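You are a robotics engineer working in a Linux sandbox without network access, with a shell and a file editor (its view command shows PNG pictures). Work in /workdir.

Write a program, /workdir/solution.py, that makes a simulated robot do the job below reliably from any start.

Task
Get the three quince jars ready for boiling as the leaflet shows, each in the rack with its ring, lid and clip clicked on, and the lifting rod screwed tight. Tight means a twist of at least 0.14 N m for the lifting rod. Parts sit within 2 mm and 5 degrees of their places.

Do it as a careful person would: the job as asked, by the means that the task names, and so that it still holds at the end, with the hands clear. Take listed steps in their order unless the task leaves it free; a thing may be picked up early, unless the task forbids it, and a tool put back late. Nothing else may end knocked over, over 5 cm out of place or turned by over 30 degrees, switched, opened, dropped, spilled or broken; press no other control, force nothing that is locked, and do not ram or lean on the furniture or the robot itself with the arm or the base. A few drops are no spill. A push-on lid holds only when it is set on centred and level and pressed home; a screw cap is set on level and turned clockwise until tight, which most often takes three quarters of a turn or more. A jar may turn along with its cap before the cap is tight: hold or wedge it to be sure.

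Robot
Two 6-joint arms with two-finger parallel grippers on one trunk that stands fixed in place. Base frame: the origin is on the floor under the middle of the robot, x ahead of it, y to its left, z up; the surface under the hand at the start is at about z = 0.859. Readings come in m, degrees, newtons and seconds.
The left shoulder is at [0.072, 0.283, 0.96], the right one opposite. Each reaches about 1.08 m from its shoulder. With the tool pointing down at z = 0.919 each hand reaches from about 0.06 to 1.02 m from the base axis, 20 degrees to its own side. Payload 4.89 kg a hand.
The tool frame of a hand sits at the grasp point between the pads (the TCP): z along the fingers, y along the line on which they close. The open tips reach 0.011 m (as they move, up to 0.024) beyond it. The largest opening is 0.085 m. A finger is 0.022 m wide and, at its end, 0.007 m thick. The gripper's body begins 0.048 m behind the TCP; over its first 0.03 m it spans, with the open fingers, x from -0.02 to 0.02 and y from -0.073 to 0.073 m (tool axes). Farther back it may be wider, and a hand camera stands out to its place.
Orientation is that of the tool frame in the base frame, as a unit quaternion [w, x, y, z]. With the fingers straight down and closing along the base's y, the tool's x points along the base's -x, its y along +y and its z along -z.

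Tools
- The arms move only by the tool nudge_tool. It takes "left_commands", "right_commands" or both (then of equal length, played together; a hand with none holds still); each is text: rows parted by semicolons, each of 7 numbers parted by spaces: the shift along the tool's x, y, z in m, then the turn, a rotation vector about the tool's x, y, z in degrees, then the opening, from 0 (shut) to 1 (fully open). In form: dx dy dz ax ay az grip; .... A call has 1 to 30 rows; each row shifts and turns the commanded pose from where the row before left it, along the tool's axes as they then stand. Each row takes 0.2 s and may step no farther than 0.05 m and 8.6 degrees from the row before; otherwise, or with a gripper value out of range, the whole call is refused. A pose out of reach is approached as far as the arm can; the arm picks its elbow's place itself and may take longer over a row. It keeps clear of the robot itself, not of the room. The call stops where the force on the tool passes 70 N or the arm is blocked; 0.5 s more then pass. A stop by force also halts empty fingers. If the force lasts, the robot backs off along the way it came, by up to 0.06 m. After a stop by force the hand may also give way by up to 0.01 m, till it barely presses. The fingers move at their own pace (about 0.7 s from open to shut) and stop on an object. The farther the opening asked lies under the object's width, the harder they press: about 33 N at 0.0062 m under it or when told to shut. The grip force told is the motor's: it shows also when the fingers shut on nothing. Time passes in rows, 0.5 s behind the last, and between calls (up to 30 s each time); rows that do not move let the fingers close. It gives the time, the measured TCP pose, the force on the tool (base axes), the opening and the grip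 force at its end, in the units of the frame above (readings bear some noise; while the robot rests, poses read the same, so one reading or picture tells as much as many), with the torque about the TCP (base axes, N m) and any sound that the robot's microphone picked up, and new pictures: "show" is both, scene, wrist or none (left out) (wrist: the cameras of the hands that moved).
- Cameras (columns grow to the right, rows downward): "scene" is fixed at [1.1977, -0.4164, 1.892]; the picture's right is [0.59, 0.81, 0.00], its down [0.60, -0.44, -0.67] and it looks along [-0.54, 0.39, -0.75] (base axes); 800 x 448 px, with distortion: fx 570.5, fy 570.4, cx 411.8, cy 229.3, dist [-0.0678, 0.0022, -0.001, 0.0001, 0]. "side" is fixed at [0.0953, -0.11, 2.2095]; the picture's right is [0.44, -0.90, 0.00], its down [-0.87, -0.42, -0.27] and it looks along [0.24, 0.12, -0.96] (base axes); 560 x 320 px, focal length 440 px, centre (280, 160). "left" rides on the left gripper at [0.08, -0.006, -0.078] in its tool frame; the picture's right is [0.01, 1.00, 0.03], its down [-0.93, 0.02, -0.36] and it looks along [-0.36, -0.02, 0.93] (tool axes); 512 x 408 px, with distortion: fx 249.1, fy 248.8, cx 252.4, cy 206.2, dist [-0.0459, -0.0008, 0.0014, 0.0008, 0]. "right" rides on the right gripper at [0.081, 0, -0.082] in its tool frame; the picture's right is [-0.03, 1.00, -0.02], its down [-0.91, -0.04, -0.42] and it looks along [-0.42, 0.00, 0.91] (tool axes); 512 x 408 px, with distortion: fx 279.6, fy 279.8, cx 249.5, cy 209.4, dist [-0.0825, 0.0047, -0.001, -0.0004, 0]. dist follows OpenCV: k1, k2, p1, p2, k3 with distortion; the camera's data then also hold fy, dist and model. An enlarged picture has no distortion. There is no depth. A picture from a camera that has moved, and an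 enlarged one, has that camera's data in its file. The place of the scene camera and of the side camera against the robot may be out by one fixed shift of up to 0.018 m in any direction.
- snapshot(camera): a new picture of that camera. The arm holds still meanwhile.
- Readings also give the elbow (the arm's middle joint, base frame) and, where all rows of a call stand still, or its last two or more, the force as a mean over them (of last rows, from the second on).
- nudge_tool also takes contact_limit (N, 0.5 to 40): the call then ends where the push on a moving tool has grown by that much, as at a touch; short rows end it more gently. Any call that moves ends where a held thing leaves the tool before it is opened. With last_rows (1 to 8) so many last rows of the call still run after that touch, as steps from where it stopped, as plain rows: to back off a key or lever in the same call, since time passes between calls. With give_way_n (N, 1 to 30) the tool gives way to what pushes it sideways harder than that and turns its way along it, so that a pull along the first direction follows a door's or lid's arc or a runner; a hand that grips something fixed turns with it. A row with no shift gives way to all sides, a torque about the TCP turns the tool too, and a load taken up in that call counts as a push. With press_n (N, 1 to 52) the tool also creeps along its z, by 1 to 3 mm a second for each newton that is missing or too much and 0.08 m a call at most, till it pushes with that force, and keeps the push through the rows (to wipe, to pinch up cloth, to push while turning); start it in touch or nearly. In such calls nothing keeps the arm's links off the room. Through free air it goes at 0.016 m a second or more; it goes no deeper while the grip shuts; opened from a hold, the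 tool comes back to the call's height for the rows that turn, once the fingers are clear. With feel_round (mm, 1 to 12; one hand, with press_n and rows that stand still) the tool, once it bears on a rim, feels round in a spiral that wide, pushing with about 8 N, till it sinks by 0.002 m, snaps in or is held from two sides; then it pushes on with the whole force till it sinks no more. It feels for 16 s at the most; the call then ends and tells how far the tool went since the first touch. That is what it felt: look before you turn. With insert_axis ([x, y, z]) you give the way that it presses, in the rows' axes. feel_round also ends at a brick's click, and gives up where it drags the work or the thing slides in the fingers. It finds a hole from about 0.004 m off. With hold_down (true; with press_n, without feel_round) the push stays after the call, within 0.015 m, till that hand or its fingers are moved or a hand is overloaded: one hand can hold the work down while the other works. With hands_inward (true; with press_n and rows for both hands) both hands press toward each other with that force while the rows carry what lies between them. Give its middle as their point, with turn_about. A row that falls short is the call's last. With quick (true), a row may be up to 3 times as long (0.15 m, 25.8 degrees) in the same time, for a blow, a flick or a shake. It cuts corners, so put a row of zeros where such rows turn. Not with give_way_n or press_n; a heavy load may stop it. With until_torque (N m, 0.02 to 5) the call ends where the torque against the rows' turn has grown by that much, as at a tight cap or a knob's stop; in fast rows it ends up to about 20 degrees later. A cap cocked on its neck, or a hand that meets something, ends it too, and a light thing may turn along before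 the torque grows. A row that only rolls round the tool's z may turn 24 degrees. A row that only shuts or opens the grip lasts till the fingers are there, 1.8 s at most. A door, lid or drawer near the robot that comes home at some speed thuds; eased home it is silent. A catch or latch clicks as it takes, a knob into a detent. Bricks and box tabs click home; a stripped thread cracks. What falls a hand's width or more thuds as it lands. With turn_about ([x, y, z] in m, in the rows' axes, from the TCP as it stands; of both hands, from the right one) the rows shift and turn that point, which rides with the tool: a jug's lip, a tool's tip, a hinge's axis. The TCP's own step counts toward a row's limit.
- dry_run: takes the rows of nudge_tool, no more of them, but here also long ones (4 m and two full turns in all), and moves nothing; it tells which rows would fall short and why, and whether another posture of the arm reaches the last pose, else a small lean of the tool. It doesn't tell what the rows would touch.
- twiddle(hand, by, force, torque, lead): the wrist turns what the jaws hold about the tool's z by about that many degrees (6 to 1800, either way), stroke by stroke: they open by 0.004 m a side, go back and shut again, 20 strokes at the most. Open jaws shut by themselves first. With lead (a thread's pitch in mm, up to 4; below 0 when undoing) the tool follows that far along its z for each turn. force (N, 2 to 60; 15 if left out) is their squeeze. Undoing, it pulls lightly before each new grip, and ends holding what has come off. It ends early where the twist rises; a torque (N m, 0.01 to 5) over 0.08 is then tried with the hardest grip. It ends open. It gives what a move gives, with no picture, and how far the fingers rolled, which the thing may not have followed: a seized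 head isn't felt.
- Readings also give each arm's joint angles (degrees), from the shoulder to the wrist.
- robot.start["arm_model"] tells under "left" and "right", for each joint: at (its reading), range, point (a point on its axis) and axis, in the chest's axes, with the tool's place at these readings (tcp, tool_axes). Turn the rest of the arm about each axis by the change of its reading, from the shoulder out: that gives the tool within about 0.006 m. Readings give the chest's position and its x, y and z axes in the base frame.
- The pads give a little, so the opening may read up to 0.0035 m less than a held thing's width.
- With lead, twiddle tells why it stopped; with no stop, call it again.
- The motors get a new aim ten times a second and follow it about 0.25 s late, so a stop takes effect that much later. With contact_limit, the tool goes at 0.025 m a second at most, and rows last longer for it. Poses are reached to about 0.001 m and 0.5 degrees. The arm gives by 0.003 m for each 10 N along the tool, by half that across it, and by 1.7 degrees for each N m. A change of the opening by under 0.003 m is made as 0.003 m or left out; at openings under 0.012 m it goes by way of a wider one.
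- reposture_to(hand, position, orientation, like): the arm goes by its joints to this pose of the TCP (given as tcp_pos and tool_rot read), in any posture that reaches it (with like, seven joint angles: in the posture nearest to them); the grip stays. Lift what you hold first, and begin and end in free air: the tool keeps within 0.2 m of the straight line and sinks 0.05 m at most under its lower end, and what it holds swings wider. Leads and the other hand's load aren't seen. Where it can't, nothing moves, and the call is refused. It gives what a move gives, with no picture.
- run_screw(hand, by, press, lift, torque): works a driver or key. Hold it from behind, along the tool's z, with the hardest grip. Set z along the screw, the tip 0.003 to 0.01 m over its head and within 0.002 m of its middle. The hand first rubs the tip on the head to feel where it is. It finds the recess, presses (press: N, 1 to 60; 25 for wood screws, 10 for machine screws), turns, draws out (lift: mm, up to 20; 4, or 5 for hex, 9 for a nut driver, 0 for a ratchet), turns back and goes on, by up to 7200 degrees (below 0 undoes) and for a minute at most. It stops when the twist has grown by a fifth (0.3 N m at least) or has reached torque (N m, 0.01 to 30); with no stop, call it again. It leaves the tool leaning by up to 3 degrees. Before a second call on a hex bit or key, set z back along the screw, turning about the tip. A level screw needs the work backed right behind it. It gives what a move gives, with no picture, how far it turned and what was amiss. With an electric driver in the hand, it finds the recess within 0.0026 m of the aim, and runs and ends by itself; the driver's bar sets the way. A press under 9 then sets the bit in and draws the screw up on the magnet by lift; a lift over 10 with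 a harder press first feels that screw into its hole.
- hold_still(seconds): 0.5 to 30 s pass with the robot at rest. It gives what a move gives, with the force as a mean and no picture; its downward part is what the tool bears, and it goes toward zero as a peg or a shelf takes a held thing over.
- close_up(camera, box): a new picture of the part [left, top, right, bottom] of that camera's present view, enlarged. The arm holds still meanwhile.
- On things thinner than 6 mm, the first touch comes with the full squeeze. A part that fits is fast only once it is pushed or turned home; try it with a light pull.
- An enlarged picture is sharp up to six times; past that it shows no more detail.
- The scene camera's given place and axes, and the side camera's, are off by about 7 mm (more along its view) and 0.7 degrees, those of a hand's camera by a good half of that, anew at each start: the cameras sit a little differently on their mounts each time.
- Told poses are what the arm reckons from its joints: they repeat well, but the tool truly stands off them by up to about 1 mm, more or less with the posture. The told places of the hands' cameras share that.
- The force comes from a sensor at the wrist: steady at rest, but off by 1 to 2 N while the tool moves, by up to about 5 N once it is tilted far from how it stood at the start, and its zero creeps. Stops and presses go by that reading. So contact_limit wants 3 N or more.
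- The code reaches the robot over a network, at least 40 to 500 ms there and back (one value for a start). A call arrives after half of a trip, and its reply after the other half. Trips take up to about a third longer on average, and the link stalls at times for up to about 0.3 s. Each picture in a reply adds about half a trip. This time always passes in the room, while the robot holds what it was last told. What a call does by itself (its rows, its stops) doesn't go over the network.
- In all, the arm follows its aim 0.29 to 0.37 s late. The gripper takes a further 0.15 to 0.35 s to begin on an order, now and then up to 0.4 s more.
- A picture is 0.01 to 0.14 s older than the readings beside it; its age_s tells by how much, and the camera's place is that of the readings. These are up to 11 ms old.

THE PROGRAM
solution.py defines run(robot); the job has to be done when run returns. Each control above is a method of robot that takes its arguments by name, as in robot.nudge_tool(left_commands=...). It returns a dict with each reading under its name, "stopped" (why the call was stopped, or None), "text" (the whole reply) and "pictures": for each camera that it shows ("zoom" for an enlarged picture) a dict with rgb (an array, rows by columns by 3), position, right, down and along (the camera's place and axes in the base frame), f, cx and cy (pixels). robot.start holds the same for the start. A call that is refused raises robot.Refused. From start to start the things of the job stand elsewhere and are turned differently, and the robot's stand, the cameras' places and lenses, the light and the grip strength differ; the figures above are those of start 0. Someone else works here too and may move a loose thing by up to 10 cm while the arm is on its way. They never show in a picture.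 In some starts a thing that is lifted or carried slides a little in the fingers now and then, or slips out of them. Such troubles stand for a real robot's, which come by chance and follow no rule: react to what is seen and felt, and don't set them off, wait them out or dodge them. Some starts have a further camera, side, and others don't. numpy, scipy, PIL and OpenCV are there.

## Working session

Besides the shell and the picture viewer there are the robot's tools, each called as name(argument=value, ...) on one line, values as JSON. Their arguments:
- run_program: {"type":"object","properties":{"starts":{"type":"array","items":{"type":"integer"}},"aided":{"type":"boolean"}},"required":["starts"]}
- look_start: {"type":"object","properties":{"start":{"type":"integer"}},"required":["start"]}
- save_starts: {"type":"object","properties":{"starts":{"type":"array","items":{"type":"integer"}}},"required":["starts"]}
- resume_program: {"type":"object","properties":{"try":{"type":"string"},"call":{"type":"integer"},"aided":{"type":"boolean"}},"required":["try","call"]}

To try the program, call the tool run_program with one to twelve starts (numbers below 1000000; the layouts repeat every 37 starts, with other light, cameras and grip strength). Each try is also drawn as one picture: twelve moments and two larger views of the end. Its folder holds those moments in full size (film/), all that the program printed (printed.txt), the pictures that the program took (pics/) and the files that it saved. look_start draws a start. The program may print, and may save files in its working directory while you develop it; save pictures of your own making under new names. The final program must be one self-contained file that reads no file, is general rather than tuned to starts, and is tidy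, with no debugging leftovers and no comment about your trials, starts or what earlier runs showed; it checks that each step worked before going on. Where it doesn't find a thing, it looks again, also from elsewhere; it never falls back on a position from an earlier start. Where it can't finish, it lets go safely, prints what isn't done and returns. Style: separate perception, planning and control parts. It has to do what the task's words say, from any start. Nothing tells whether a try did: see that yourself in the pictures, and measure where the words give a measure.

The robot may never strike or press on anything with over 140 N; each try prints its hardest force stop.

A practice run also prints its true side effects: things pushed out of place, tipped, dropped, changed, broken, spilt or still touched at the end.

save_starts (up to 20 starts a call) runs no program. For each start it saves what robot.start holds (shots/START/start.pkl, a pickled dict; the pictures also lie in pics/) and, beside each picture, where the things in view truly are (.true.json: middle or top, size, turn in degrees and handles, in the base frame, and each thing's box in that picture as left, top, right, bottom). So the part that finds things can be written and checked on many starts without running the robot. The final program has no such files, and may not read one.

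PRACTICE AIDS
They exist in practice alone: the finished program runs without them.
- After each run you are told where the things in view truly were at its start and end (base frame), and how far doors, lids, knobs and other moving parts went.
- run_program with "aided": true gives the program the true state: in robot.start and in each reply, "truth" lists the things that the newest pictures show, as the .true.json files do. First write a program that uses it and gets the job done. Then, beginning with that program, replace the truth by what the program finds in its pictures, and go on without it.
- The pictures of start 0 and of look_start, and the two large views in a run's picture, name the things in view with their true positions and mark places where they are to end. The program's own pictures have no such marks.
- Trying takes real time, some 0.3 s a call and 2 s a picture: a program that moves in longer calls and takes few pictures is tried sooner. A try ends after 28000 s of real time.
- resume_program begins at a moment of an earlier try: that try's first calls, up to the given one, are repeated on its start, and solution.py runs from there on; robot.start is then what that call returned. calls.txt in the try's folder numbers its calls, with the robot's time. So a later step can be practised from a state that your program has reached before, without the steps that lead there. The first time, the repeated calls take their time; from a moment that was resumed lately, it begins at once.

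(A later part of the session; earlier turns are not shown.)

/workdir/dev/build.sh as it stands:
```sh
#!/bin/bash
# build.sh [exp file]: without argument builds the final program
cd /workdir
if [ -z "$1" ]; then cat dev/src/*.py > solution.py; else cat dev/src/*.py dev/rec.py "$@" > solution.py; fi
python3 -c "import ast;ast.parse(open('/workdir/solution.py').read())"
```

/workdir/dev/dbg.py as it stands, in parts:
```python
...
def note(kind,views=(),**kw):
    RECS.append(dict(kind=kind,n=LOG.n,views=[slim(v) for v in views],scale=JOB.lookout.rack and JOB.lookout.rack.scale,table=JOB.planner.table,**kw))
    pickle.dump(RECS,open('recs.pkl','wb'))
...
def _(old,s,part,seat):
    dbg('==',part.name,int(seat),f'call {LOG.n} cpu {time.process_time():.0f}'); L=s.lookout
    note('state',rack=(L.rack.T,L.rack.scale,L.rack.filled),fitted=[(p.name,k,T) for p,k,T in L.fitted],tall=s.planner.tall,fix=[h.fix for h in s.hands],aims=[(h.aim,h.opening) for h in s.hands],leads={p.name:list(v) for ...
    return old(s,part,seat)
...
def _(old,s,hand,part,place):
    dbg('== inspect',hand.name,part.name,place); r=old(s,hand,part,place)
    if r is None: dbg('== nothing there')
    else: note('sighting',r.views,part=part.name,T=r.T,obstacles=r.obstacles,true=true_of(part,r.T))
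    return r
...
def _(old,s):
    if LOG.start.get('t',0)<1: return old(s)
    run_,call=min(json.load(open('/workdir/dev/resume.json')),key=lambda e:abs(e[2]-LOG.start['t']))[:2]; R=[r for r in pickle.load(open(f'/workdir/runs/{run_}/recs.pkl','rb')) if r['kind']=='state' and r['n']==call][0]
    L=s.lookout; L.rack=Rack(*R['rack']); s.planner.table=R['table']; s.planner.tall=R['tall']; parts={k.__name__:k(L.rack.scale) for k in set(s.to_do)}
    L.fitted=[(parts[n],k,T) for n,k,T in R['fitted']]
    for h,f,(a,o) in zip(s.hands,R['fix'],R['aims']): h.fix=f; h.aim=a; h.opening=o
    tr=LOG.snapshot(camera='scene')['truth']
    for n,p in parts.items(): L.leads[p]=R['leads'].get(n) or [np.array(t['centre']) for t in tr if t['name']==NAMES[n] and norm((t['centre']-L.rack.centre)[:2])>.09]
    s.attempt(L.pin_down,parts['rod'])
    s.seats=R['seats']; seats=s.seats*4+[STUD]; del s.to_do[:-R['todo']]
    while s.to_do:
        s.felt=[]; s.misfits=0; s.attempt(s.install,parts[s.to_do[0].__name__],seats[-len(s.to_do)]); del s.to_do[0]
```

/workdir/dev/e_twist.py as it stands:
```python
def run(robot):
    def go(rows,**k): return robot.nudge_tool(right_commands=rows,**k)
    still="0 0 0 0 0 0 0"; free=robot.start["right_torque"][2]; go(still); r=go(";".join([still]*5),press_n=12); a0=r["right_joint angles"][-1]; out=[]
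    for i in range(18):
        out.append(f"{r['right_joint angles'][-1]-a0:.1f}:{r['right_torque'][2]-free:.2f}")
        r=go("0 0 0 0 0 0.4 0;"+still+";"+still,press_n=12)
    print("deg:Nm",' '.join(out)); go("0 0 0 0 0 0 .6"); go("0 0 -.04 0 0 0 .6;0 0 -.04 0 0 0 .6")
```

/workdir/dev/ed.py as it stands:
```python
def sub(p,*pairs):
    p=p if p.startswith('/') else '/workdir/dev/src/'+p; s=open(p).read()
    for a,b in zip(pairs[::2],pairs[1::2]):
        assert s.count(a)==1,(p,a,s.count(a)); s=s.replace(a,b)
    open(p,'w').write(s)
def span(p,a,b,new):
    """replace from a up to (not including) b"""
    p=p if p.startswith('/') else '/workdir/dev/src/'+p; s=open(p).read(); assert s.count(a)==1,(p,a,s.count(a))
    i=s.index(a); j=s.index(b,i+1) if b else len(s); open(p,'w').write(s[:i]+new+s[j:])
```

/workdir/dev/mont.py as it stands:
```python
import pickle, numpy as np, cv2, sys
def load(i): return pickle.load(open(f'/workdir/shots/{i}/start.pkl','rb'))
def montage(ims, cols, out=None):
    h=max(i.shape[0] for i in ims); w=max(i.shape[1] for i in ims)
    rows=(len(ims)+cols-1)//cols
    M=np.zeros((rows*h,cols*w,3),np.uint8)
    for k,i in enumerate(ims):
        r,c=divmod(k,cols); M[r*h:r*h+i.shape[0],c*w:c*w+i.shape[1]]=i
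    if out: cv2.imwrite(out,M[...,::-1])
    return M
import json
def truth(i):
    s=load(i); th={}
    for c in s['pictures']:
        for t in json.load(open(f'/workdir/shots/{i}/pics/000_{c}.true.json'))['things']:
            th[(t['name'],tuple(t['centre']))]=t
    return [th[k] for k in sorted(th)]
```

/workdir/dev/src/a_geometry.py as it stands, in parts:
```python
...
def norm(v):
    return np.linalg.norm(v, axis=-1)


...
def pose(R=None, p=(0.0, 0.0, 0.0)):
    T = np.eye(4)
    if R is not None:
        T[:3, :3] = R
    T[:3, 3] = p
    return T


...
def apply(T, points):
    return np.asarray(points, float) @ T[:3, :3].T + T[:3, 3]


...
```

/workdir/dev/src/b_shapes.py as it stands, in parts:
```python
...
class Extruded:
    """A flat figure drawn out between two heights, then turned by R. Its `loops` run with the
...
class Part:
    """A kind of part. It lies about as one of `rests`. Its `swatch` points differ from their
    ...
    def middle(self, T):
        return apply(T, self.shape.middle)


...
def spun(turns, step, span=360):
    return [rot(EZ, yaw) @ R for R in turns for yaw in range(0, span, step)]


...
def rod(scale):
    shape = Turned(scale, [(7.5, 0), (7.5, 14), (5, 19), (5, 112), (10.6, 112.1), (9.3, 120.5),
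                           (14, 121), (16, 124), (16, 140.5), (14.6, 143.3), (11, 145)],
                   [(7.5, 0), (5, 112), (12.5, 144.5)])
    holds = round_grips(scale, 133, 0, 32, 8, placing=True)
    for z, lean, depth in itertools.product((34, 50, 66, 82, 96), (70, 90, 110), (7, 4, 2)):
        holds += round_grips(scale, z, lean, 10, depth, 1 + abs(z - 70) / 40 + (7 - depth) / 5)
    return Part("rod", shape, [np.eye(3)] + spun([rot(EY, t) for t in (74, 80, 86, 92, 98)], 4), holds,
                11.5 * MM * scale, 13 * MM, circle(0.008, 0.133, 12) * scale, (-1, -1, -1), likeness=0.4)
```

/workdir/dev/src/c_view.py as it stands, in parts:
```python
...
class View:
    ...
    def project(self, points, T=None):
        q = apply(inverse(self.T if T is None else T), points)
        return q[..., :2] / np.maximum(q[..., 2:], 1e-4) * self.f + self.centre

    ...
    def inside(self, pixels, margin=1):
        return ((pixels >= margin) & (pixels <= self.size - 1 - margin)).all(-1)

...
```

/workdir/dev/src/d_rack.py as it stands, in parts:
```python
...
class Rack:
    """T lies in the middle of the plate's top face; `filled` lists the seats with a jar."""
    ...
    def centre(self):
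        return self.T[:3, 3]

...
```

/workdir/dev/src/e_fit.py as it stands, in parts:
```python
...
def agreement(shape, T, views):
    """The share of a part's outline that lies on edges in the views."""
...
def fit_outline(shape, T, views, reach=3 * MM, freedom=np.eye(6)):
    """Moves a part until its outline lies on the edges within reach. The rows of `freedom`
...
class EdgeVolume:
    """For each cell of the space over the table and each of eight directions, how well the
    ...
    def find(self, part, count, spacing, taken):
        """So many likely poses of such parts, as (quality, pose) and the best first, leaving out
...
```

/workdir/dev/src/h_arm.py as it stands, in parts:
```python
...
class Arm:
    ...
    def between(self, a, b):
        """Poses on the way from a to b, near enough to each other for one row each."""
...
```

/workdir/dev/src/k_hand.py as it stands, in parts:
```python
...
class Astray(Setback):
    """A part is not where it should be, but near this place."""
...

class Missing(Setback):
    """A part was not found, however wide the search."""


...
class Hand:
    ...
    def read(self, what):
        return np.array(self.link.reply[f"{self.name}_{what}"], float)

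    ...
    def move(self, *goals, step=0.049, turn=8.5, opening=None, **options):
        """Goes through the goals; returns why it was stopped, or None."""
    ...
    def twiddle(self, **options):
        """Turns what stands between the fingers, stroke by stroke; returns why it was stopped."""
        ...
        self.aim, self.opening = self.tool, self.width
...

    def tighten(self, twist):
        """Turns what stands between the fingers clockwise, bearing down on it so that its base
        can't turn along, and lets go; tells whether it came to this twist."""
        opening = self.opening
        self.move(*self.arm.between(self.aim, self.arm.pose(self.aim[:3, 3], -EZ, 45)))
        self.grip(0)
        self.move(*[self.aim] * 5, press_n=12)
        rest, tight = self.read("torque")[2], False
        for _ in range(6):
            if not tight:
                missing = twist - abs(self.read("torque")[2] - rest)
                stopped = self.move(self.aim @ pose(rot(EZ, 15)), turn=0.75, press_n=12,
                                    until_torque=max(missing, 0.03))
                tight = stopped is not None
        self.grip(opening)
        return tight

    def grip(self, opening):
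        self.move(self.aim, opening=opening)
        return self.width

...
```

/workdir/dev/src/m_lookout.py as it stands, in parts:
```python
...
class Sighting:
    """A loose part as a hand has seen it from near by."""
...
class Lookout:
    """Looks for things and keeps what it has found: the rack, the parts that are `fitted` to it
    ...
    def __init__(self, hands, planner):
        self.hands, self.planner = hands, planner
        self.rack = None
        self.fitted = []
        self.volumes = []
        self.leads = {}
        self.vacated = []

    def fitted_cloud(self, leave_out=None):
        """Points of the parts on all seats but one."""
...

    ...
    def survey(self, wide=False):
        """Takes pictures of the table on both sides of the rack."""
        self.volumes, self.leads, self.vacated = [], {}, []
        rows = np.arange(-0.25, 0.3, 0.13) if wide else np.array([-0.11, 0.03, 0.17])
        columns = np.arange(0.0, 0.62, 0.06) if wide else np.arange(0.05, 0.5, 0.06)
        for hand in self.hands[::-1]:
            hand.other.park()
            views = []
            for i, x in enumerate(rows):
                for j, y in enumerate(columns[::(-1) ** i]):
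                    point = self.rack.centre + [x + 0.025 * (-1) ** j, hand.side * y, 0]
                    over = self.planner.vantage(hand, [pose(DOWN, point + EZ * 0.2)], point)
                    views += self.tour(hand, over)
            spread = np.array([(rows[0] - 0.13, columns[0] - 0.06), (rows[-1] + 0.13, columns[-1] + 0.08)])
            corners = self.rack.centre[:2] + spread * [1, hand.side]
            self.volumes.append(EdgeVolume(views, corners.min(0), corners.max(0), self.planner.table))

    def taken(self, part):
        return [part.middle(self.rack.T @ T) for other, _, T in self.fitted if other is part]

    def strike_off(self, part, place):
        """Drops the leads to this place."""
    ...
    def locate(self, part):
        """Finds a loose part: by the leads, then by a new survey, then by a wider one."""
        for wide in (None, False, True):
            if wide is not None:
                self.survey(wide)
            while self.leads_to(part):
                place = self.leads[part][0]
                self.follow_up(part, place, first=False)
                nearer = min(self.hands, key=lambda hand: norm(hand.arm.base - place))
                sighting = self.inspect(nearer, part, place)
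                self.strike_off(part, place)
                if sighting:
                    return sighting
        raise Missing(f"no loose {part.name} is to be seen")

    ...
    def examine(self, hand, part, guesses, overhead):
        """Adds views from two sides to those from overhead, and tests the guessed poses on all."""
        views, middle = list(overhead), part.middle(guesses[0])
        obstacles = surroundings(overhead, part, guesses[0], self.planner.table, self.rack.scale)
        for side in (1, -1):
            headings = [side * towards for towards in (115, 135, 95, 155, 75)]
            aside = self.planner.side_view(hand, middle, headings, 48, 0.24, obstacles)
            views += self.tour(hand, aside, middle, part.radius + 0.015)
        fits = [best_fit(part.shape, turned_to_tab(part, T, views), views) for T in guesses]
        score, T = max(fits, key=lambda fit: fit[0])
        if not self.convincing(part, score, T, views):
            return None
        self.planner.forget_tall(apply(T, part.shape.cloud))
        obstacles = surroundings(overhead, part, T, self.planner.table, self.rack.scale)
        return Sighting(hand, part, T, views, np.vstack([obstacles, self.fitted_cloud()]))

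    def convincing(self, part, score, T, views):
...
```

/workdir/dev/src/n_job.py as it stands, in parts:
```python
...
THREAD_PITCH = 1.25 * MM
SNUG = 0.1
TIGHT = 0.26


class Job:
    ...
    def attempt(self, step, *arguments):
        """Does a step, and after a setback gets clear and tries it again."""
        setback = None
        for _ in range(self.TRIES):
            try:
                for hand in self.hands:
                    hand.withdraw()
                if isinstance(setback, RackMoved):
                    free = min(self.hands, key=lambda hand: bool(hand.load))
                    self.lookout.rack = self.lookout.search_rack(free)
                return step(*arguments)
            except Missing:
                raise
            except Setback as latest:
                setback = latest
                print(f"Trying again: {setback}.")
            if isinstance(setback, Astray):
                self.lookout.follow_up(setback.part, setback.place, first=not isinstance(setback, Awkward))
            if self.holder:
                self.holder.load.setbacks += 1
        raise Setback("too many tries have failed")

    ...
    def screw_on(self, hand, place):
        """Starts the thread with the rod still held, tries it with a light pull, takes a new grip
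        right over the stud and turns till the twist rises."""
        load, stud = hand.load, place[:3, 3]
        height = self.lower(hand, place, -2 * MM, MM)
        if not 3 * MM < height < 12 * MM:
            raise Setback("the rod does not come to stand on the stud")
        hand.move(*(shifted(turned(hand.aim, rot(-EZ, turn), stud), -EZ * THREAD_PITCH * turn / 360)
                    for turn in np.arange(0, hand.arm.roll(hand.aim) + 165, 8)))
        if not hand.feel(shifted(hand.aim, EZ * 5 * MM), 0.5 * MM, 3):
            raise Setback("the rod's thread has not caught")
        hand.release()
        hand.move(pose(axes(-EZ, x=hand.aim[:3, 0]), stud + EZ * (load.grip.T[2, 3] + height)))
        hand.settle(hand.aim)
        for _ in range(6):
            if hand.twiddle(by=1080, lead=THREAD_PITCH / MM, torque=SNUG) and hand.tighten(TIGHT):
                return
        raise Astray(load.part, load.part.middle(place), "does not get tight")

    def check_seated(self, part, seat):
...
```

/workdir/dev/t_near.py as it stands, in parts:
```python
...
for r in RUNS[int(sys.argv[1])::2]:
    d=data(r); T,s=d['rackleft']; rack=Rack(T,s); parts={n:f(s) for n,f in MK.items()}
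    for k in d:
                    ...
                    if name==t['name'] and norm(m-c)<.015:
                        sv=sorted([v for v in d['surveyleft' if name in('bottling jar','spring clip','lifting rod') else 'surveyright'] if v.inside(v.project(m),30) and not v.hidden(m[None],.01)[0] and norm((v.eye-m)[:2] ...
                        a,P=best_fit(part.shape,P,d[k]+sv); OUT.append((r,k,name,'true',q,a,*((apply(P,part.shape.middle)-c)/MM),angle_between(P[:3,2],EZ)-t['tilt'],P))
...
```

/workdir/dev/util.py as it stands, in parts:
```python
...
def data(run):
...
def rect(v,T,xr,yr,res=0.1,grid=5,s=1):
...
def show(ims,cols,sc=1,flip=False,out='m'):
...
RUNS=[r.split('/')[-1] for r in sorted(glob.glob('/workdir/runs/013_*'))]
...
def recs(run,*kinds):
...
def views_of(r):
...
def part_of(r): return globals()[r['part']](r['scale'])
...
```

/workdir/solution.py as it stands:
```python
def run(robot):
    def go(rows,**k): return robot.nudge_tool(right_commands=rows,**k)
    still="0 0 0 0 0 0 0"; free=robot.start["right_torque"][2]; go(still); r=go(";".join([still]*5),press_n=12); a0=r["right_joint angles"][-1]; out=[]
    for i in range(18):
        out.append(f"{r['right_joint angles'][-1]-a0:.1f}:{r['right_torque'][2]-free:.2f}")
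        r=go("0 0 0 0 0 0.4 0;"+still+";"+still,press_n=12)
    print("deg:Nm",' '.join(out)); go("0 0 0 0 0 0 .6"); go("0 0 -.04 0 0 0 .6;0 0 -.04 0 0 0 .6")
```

resume_program(try="034_start84", call=961)

```text
start 84: the program ran to its end; ended at 1956 s after 22 calls; force stops 0; side effects: none; picture: runs/037_start84/film.png
truly, at the start (base frame, m): bottling rack middle [0.591, 0.058, 0.869], turned -63.0 degrees; bottling jar middle [0.622, 0.388, 0.902], turned -10.0 degrees; rubber ring middle [0.709, -0.127, 0.876], turned 17.0 degrees; glass lid middle [0.607, -0.141, 0.873], turned 169.0 degrees; bottling jar middle [0.695, 0.41, 0.902], turned 134.0 degrees; rubber ring middle [0.727, -0.219, 0.876], turned 30.0 degrees; glass lid middle [0.546, -0.246, 0.873], turned -135.0 degrees; bottling jar middle [0.617, 0.294, 0.902], turned 9.0 degrees; rubber ring middle [0.748, -0.304, 0.876], turned -165.0 degrees; glass lid middle [0.651, -0.26, 0.873], turned -87.0 degrees; spring clip middle [0.503, 0.294, 0.872], turned 100.0 degrees; spring clip middle [0.802, 0.213, 0.87], turned 45.0 degrees; spring clip middle [0.543, 0.4, 0.872], turned -135.0 degrees; lifting rod middle [0.74, 0.333, 0.876], turned 48.0 degrees; bottling rack right board middle [0.663, -0.228, 0.864], turned -77.0 degrees; bottling rack left board middle [0.636, 0.311, 0.875], turned -85.0 degrees
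truly, at the end (base frame, m): bottling rack middle [0.591, 0.058, 0.869], turned -63.0 degrees; bottling jar middle [0.641, 0.084, 0.898], turned -43.0 degrees; rubber ring middle [0.594, 0.006, 0.927], turned 27.0 degrees; glass lid middle [0.642, 0.084, 0.936], turned -174.0 degrees; bottling jar middle [0.545, 0.089, 0.898], turned 81.0 degrees; rubber ring middle [0.551, 0.092, 0.927], turned 27.0 degrees; glass lid middle [0.545, 0.09, 0.936], turned -99.0 degrees; bottling jar middle [0.589, 0.003, 0.898], turned -19.0 degrees; rubber ring middle [0.647, 0.086, 0.927], turned 27.0 degrees; glass lid middle [0.589, 0.003, 0.936], turned -71.0 degrees; spring clip middle [0.545, 0.089, 0.935], turned 117.0 degrees; spring clip middle [0.589, 0.003, 0.935], turned 117.0 degrees; spring clip middle [0.641, 0.084, 0.935], turned 117.0 degrees; lifting rod middle [0.591, 0.058, 0.946], turned 38.0 degrees; bottling rack left board middle [0.636, 0.311, 0.875], turned -85.0 degrees; bottling rack leaflet middle [0.917, -0.061, 0.987], turned -86.0 degrees
deg:Nm 0.0:0.00 0.0:0.00 0.2:0.21 0.8:0.18 0.9:0.16 1.6:0.19 1.7:0.16 2.3:0.21 3.0:0.20 3.0:0.18 3.8:0.14 4.1:0.12 4.3:0.12 5.1:0.17 5.3:0.14 5.5:0.17 6.1:0.21 6.3:0.15
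```

resume_program(try="034_start88", call=867)

```text
start 88: the program ran to its end; ended at 1860 s after 22 calls; force stops 0; side effects: none; picture: runs/038_start88/film.png
truly, at the start (base frame, m): bottling rack middle [0.469, 0.106, 0.873], turned 104.0 degrees; bottling jar middle [0.453, 0.375, 0.905], turned -173.0 degrees; rubber ring middle [0.575, -0.056, 0.88], turned -3.0 degrees; glass lid middle [0.384, -0.03, 0.877], turned 157.0 degrees; bottling jar middle [0.535, 0.589, 0.884], turned 175.0 degrees; rubber ring middle [0.566, -0.148, 0.88], turned -24.0 degrees; glass lid middle [0.432, -0.131, 0.877], turned 24.0 degrees; bottling jar middle [0.732, 0.345, 0.884], turned 90.0 degrees; rubber ring middle [0.562, -0.242, 0.88], turned 172.0 degrees; glass lid middle [0.441, -0.205, 0.877], turned 122.0 degrees; spring clip middle [0.627, 0.402, 0.875], turned 75.0 degrees; spring clip middle [0.611, 0.517, 0.875], turned -139.0 degrees; spring clip middle [0.532, 0.396, 0.875], turned -79.0 degrees; lifting rod middle [0.469, 0.5, 0.882], turned -7.0 degrees; bottling rack right board middle [0.505, -0.144, 0.868], turned -94.0 degrees; bottling rack left board middle [0.528, 0.4, 0.878], turned -96.0 degrees
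truly, at the end (base frame, m): bottling rack middle [0.469, 0.105, 0.873], turned 104.0 degrees; bottling jar middle [0.485, 0.157, 0.901], turned -174.0 degrees; rubber ring middle [0.411, 0.091, 0.929], turned -167.0 degrees; glass lid middle [0.485, 0.157, 0.937], turned 173.0 degrees; bottling jar middle [0.506, 0.067, 0.901], turned 100.0 degrees; rubber ring middle [0.501, 0.065, 0.929], turned -165.0 degrees; glass lid middle [0.416, 0.093, 0.937], turned 32.0 degrees; bottling jar middle [0.417, 0.093, 0.901], turned 92.0 degrees; rubber ring middle [0.479, 0.157, 0.929], turned -166.0 degrees; glass lid middle [0.506, 0.066, 0.937], turned 135.0 degrees; spring clip middle [0.417, 0.093, 0.937], turned 105.0 degrees; spring clip middle [0.485, 0.157, 0.937], turned 105.0 degrees; spring clip middle [0.506, 0.067, 0.937], turned 104.0 degrees; lifting rod middle [0.469, 0.105, 0.947], turned -142.0 degrees; bottling rack left board middle [0.528, 0.4, 0.878], turned -96.0 degrees; bottling rack right board middle [0.505, -0.144, 0.868], turned -94.0 degrees
deg:Nm 0.0:0.03 0.0:0.25 0.0:0.24 0.3:0.36 0.8:0.35 1.1:0.40 1.6:0.40 1.9:0.45 2.6:0.48 2.7:0.37 3.0:0.39 3.7:0.52 3.8:0.48 4.4:0.51 4.5:0.57 5.0:0.60 5.7:0.50 5.9:0.42
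```

```bash
cd /workdir
sed -i 's/0 0 0 0 0 0.4 0;/0 0 0 0 0 -0.4 0;/' dev/e_twist.py; cp dev/e_twist.py solution.py
```

```text
(no output)
```

resume_program(try="034_start88", call=867)

```text
start 88: the program ran to its end; ended at 1860 s after 22 calls; force stops 0; side effects: none; picture: runs/039_start88/film.png
truly, at the start (base frame, m): bottling rack middle [0.469, 0.106, 0.873], turned 104.0 degrees; bottling jar middle [0.453, 0.375, 0.905], turned -173.0 degrees; rubber ring middle [0.575, -0.056, 0.88], turned -3.0 degrees; glass lid middle [0.384, -0.03, 0.877], turned 157.0 degrees; bottling jar middle [0.535, 0.589, 0.884], turned 175.0 degrees; rubber ring middle [0.566, -0.148, 0.88], turned -24.0 degrees; glass lid middle [0.432, -0.131, 0.877], turned 24.0 degrees; bottling jar middle [0.732, 0.345, 0.884], turned 90.0 degrees; rubber ring middle [0.562, -0.242, 0.88], turned 172.0 degrees; glass lid middle [0.441, -0.205, 0.877], turned 122.0 degrees; spring clip middle [0.627, 0.402, 0.875], turned 75.0 degrees; spring clip middle [0.611, 0.517, 0.875], turned -139.0 degrees; spring clip middle [0.532, 0.396, 0.875], turned -79.0 degrees; lifting rod middle [0.469, 0.5, 0.882], turned -7.0 degrees; bottling rack right board middle [0.505, -0.144, 0.868], turned -94.0 degrees; bottling rack left board middle [0.528, 0.4, 0.878], turned -96.0 degrees
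truly, at the end (base frame, m): bottling rack middle [0.469, 0.105, 0.873], turned 104.0 degrees; bottling jar middle [0.485, 0.158, 0.901], turned -173.0 degrees; rubber ring middle [0.411, 0.091, 0.929], turned -167.0 degrees; glass lid middle [0.485, 0.157, 0.937], turned 173.0 degrees; bottling jar middle [0.506, 0.067, 0.901], turned 100.0 degrees; rubber ring middle [0.501, 0.065, 0.929], turned -165.0 degrees; glass lid middle [0.416, 0.093, 0.937], turned 32.0 degrees; bottling jar middle [0.417, 0.093, 0.901], turned 92.0 degrees; rubber ring middle [0.479, 0.157, 0.929], turned -166.0 degrees; glass lid middle [0.506, 0.066, 0.937], turned 135.0 degrees; spring clip middle [0.417, 0.093, 0.937], turned 105.0 degrees; spring clip middle [0.485, 0.158, 0.937], turned 105.0 degrees; spring clip middle [0.506, 0.067, 0.937], turned 104.0 degrees; lifting rod middle [0.469, 0.105, 0.947], turned -136.0 degrees; bottling rack left board middle [0.528, 0.4, 0.878], turned -96.0 degrees; bottling rack right board middle [0.505, -0.144, 0.868], turned -94.0 degrees
deg:Nm 0.0:0.03 -0.2:-0.22 -0.2:-0.21 -0.8:-0.24 -1.3:-0.24 -1.4:-0.20 -2.0:-0.26 -2.5:-0.25 -2.6:-0.20 -3.2:-0.23 -3.7:-0.26 -3.7:-0.24 -4.3:-0.21 -4.8:-0.23 -4.9:-0.18 -5.5:-0.23 -6.0:-0.23 -6.5:-0.25
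```

resume_program(try="034_start84", call=961)

```text
start 84: the program ran to its end; ended at 1956 s after 22 calls; force stops 0; side effects: none; picture: runs/040_start84/film.png
truly, at the start (base frame, m): bottling rack middle [0.591, 0.058, 0.869], turned -63.0 degrees; bottling jar middle [0.622, 0.388, 0.902], turned -10.0 degrees; rubber ring middle [0.709, -0.127, 0.876], turned 17.0 degrees; glass lid middle [0.607, -0.141, 0.873], turned 169.0 degrees; bottling jar middle [0.695, 0.41, 0.902], turned 134.0 degrees; rubber ring middle [0.727, -0.219, 0.876], turned 30.0 degrees; glass lid middle [0.546, -0.246, 0.873], turned -135.0 degrees; bottling jar middle [0.617, 0.294, 0.902], turned 9.0 degrees; rubber ring middle [0.748, -0.304, 0.876], turned -165.0 degrees; glass lid middle [0.651, -0.26, 0.873], turned -87.0 degrees; spring clip middle [0.503, 0.294, 0.872], turned 100.0 degrees; spring clip middle [0.802, 0.213, 0.87], turned 45.0 degrees; spring clip middle [0.543, 0.4, 0.872], turned -135.0 degrees; lifting rod middle [0.74, 0.333, 0.876], turned 48.0 degrees; bottling rack right board middle [0.663, -0.228, 0.864], turned -77.0 degrees; bottling rack left board middle [0.636, 0.311, 0.875], turned -85.0 degrees
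truly, at the end (base frame, m): bottling rack middle [0.591, 0.058, 0.869], turned -63.0 degrees; bottling jar middle [0.641, 0.084, 0.898], turned -43.0 degrees; rubber ring middle [0.594, 0.006, 0.927], turned 27.0 degrees; glass lid middle [0.642, 0.084, 0.936], turned -174.0 degrees; bottling jar middle [0.545, 0.089, 0.898], turned 81.0 degrees; rubber ring middle [0.551, 0.092, 0.927], turned 27.0 degrees; glass lid middle [0.545, 0.09, 0.936], turned -99.0 degrees; bottling jar middle [0.589, 0.003, 0.898], turned -19.0 degrees; rubber ring middle [0.647, 0.086, 0.927], turned 27.0 degrees; glass lid middle [0.589, 0.003, 0.936], turned -71.0 degrees; spring clip middle [0.545, 0.089, 0.935], turned 117.0 degrees; spring clip middle [0.589, 0.003, 0.935], turned 117.0 degrees; spring clip middle [0.641, 0.084, 0.935], turned 117.0 degrees; lifting rod middle [0.591, 0.058, 0.946], turned 43.0 degrees; bottling rack left board middle [0.636, 0.311, 0.875], turned -85.0 degrees; bottling rack leaflet middle [0.917, -0.061, 0.987], turned -86.0 degrees
deg:Nm 0.0:0.00 -0.1:-0.24 -0.2:-0.23 -0.7:-0.25 -1.3:-0.24 -1.4:-0.19 -2.0:-0.24 -2.6:-0.23 -2.6:-0.18 -3.2:-0.24 -3.8:-0.23 -3.9:-0.19 -4.4:-0.25 -5.1:-0.25 -5.2:-0.19 -5.7:-0.25 -5.8:-0.20 -6.4:-0.25
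```

```bash
cd /workdir
dev/build.sh; cd dev; cat > t_blk2.py <<'E'
from util import *
ims=[]
for run,c,o in (('034_start93',[.45,.199],[.08,-.06]),('034_start96',[.64,.23],[.06,-.06]),('034_start87',[.572,.144],[.04,0])):
    r=[r for r in recs(run,'sighting') if norm(part_of(r).middle(r['T'])[:2]-c)<.012][0]; vs=views_of(r); s=r['scale']; print(s)
    T=pose(p=[c[0]+o[0],c[1]+o[1],r['table']+.042*s])
    ims.append(rect(vs[0],T,(-100,100),(-60,60),.4,20,s))
show(ims,3,1)
E
python3 t_blk2.py
```

```text
0.9616095146452938
0.9979676843773572
0.9284608319224121
```

View /workdir/view/m.png

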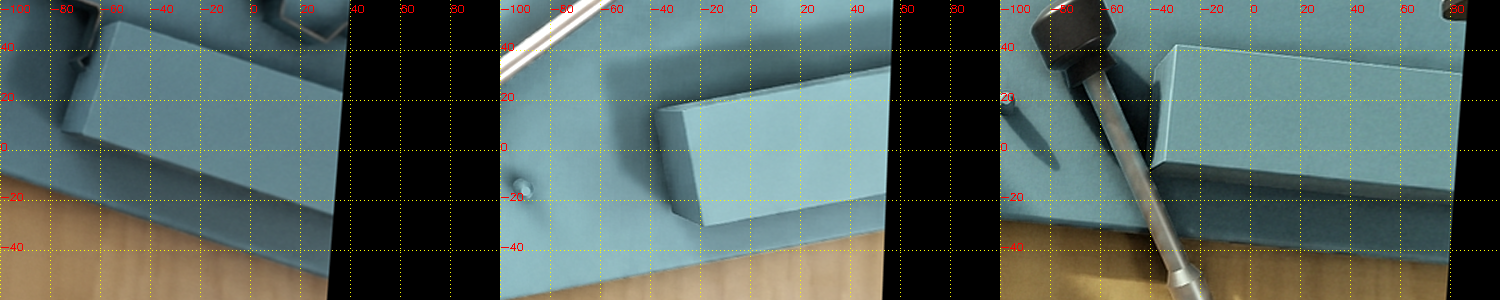

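```bash
cd /workdir/dev; cat > t_blk3.py <<'E'
from util import *
def blk(s,L,W,H): 
    shape=Extruded(s,[np.array([(-L/2,-W/2),(L/2,-W/2),(L/2,W/2),(-L/2,W/2)])],(0,H),shiny=True); return Part("block",shape,spun([np.eye(3)],3,180),[],0,0)
d=data(RUNS[0]); print([k for k in d if 'near' not in k])
ims=[]
for run in RUNS[:6]:
    d=data(run); T,s=d['rackleft']; rack=Rack(T,s); vs=d['surveyleft']; p=blk(s,150,47,30)
    vol=EdgeVolume(vs,rack.centre[:2]+[-.24,0],rack.centre[:2]+[.3,.55],rack.table); F=vol.find(p,12,.025,[]); T=F[0][1]; m=p.middle(T)
    near=sorted([v for v in vs if v.inside(v.project(m),20)],key=lambda v:norm(v.eye-m))[:8]
    best=[150,47,30]
    for k,vals in ((0,range(130,180,3)),(1,range(43,52)),(2,range(26,36)),(0,range(130,180,2))):
        R=[]
        for x in vals:
            b=list(best); b[k]=x; q=blk(s,*b); P=fit_outline(q.shape,T,near); R.append((agreement(q.shape,P,near),b,P))
        sc,best,T=max(R,key=lambda e:e[0])
    print(run,'s %.3f'%s,best,np.round(np.array(best)*s,1),'%.2f'%sc,'foot %.1f'%((T[2,3]-rack.table)*1e3/s),[round(float(q),2) for q,_ in F[::3]])
E
python3 t_blk3.py
```

```text
['aheadleft', 'aheadright', 'tall', 'rackleft', 'mountleft', 'surveyleft', 'truthleft', 'rackright', 'mountright', 'surveyright', 'truthright', 'truth']
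013_start37 s 0.975 [160, 48, 30] [156.1  46.8  29.3] 0.79 foot 11.8 [1.26, 1.09, 0.84, 0.78]
013_start39 s 0.943 [160, 48, 28] [150.8  45.3  26.4] 0.84 foot 13.5 [1.2, 1.14, 0.71, 0.63]
013_start43 s 0.952 [160, 48, 28] [152.4  45.7  26.7] 0.83 foot 13.2 [1.15, 1.01, 0.82, 0.56]
013_start45 s 0.969 [160, 48, 26] [155.1  46.5  25.2] 0.67 foot 15.2 [1.03, 0.91, 0.66, 0.59]
013_start51 s 0.963 [160, 48, 28] [154.1  46.2  27. ] 0.79 foot 13.2 [1.21, 1.04, 0.77, 0.62]
013_start52 s 0.948 [160, 47, 28] [151.7  44.6  26.5] 0.77 foot 13.9 [1.19, 1.03, 0.69, 0.64]
```

```bash
cd /workdir && python3 - <<'E'
import sys; sys.path.insert(0,'dev')
from ed import *
sub('b_shapes.py','''(-1, -1, -1), likeness=0.4)
''','''(-1, -1, -1), likeness=0.4)


def block(scale):
    """The plain block on one of the boards, which is only in the way. Its swatch is its top."""
    shape = Extruded(scale, [np.array([(-80, -24), (80, -24), (80, 24), (-80, 24)])], (0, 30), shiny=True)
    top = np.mgrid[-80:81:4, -24:25:4, 30:31].reshape(3, -1).T * MM * scale
    return Part("block", shape, spun([np.eye(3)], 3, 180), [], 0.0, 0.0, top, likeness=0.3)
''')
sub('m_lookout.py','''        self.volumes = []
''','''        self.volumes = []
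        self.blocks = []
''','''self.planner.table))

    def taken(''','''self.planner.table))
        plain = block(self.rack.scale)
        self.blocks = [(plain, T) for volume in self.volumes
                       for quality, T in volume.find(plain, 12, 0.025, [])[:1] if quality > 1]

    def taken(''','''        return Sighting(hand, part, T, views, np.vstack([obstacles, self.fitted_cloud()]))
''','''        tops = [apply(P, plain.swatch) for plain, P in self.blocks
                if agreement(plain.shape, P, views) > plain.likeness]
        return Sighting(hand, part, T, views, np.vstack([obstacles, *tops, self.fitted_cloud()]))
''','raise Missing(','raise Impasse(')
sub('k_hand.py','''class Missing(Setback):
    """A part was not found, however wide the search."""''','''class Impasse(Setback):
    """Trying again would not help."""''')
span('k_hand.py','    def tighten(self','    def grip(self','''    def tighten(self, twist):
        """Turns what stands between the fingers clockwise up to this twist, bearing down on it so
        that its base can't turn along, and lets go; returns the twist that it came to."""
        opening, rest = self.opening, self.read("torque")[2]
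        self.move(*self.arm.between(self.aim, self.arm.pose(self.aim[:3, 3], -EZ, 45)))
        self.grip(0)
        self.move(*[self.aim] * 5, press_n=12)
        for _ in range(6):
            missing = twist - (self.read("torque")[2] - rest)
            if self.move(self.aim @ pose(rot(EZ, 15)), turn=0.75, press_n=12,
                         until_torque=max(missing, 0.03)):
                break
        else:
            twist = self.read("torque")[2] - rest
        self.grip(opening)
        return twist

''')
sub('n_job.py','except Missing:','except Impasse:','TIGHT = 0.26\n','TIGHT = 0.26\nTIGHT_ENOUGH = 0.19\n',
'''            if hand.twiddle(by=1080, lead=THREAD_PITCH / MM, torque=SNUG) and hand.tighten(TIGHT):
                return
        raise Astray(load.part, load.part.middle(place), "does not get tight")
''','''            snug = hand.twiddle(by=1080, lead=THREAD_PITCH / MM, torque=SNUG)
            if snug and hand.tighten(TIGHT) > TIGHT_ENOUGH:
                return
        raise Impasse("the rod does not get tight")
''')
sub('/workdir/dev/dbg.py',"    else: note('sighting',","    else: dbg('-- block',[round(float(agreement(p.shape,T,r.views)),2) for p,T in s.blocks],[round(float(cKDTree(apply(T,p.swatch)).query(part.middle(r.T))[0]),3) for p,T in s.blocks]); note('sighting',",
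"seats=s.seats,loaded","seats=s.seats,blocks=[T for _,T in L.blocks],loaded","    s.attempt(L.pin_down","    L.blocks=[(block(L.rack.scale),T) for T in R.get('blocks',[])]\n    s.attempt(L.pin_down")
E
cd dev; cat > t_blk4.py <<'E'
from util import *
for run in RUNS:
    d=data(run); rack=Rack(*d['rackleft']); p=block(rack.scale); o=[]
    for n,lo,hi in (('left',[-.24,0],[.3,.55]),('right',[-.24,-.55],[.3,0])):
        F=EdgeVolume(d['survey'+n],rack.centre[:2]+lo,rack.centre[:2]+hi,rack.table).find(p,12,.025,[]); o.append('%.2f/%.0f'%(F[0][0],(F[0][1][2,3]-rack.table)*1e3))
    print(*o,end=' | ')
E
python3 t_blk4.py; cd ..; grep -h -B1 "until_torque': np.float64(0.26)" runs/034*/log.txt | grep -v until | sed 's/.*M=\[[^,]*,[^,]*, \([^]]*\)\].*/\1/' | tr '\n' ' '; echo; grep -h "twiddle.*STOP" runs/034*/log.txt | sed 's/.*M=\[[^,]*,[^,]*, \([^]]*\)\].*/\1/' | tr '\n' ' '
```

```text
1.37/11 0.83/10 | 1.51/11 0.85/12 | 1.49/10 0.75/1 | 1.30/11 0.83/9 | 1.47/11 0.80/12 | 1.30/11 0.93/17 | 1.30/12 0.77/-15 | 1.51/10 0.74/8 | 1.41/11 0.87/-17 | 1.47/12 0.76/-16 | 1.40/11 0.83/11 | 1.41/11 0.78/23 | 0.02 -- 0.04 -- -0.01 -- 0.04 -- 0.05 -- 0.08 -- 0.05 -- -0.02 -- 0.02 -- 0.04 -- 0.03 -- -0.03 
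0.0 0.02 -0.03 0.04 0.0 0.04 0.03 -0.03 -0.01 0.0 0.01 -0.01 
```

```bash
cd /workdir; ls; ls dev dev/src; cat dev/build.sh
```

```text
dev
pics
runs
shots
solution.py
start0
view
dev:
build.sh
clean.py
dbg.py
e_twist.py
ed.py
exp10.py
exp8.py
exp9.py
lg.sh
m.py
mont.py
old
plan_view.py
rec.py
res.py
resume.json
src
stats.py
t_32.py
t_32b.py
t_32c.py
t_81.py
t_arms.py
t_blk.py
t_blk2.py
t_blk3.py
t_blk4.py
t_cands.py
t_col.py
t_cs.py
t_grip.py
t_held.py
t_held2.py
t_ho.py
t_mod.py
t_near.py
t_near_sum.py
t_place.py
t_pts.py
t_reg.py
t_rod.py
t_route.py
t_rz.py
t_search.py
t_seated.py
t_slip.py
t_tab.py
t_v.py
t_w.py
t_watch.py
t_yaw.py
util.py
v.py

dev/src:
a_geometry.py
b_shapes.py
c_view.py
d_rack.py
e_fit.py
h_arm.py
i_plan.py
k_hand.py
m_lookout.py
n_job.py
#!/bin/bash
# build.sh [exp file]: without argument builds the final program
cd /workdir
if [ -z "$1" ]; then cat dev/src/*.py > solution.py; else cat dev/src/*.py dev/rec.py "$@" > solution.py; fi
python3 -c "import ast;ast.parse(open('/workdir/solution.py').read())"
```

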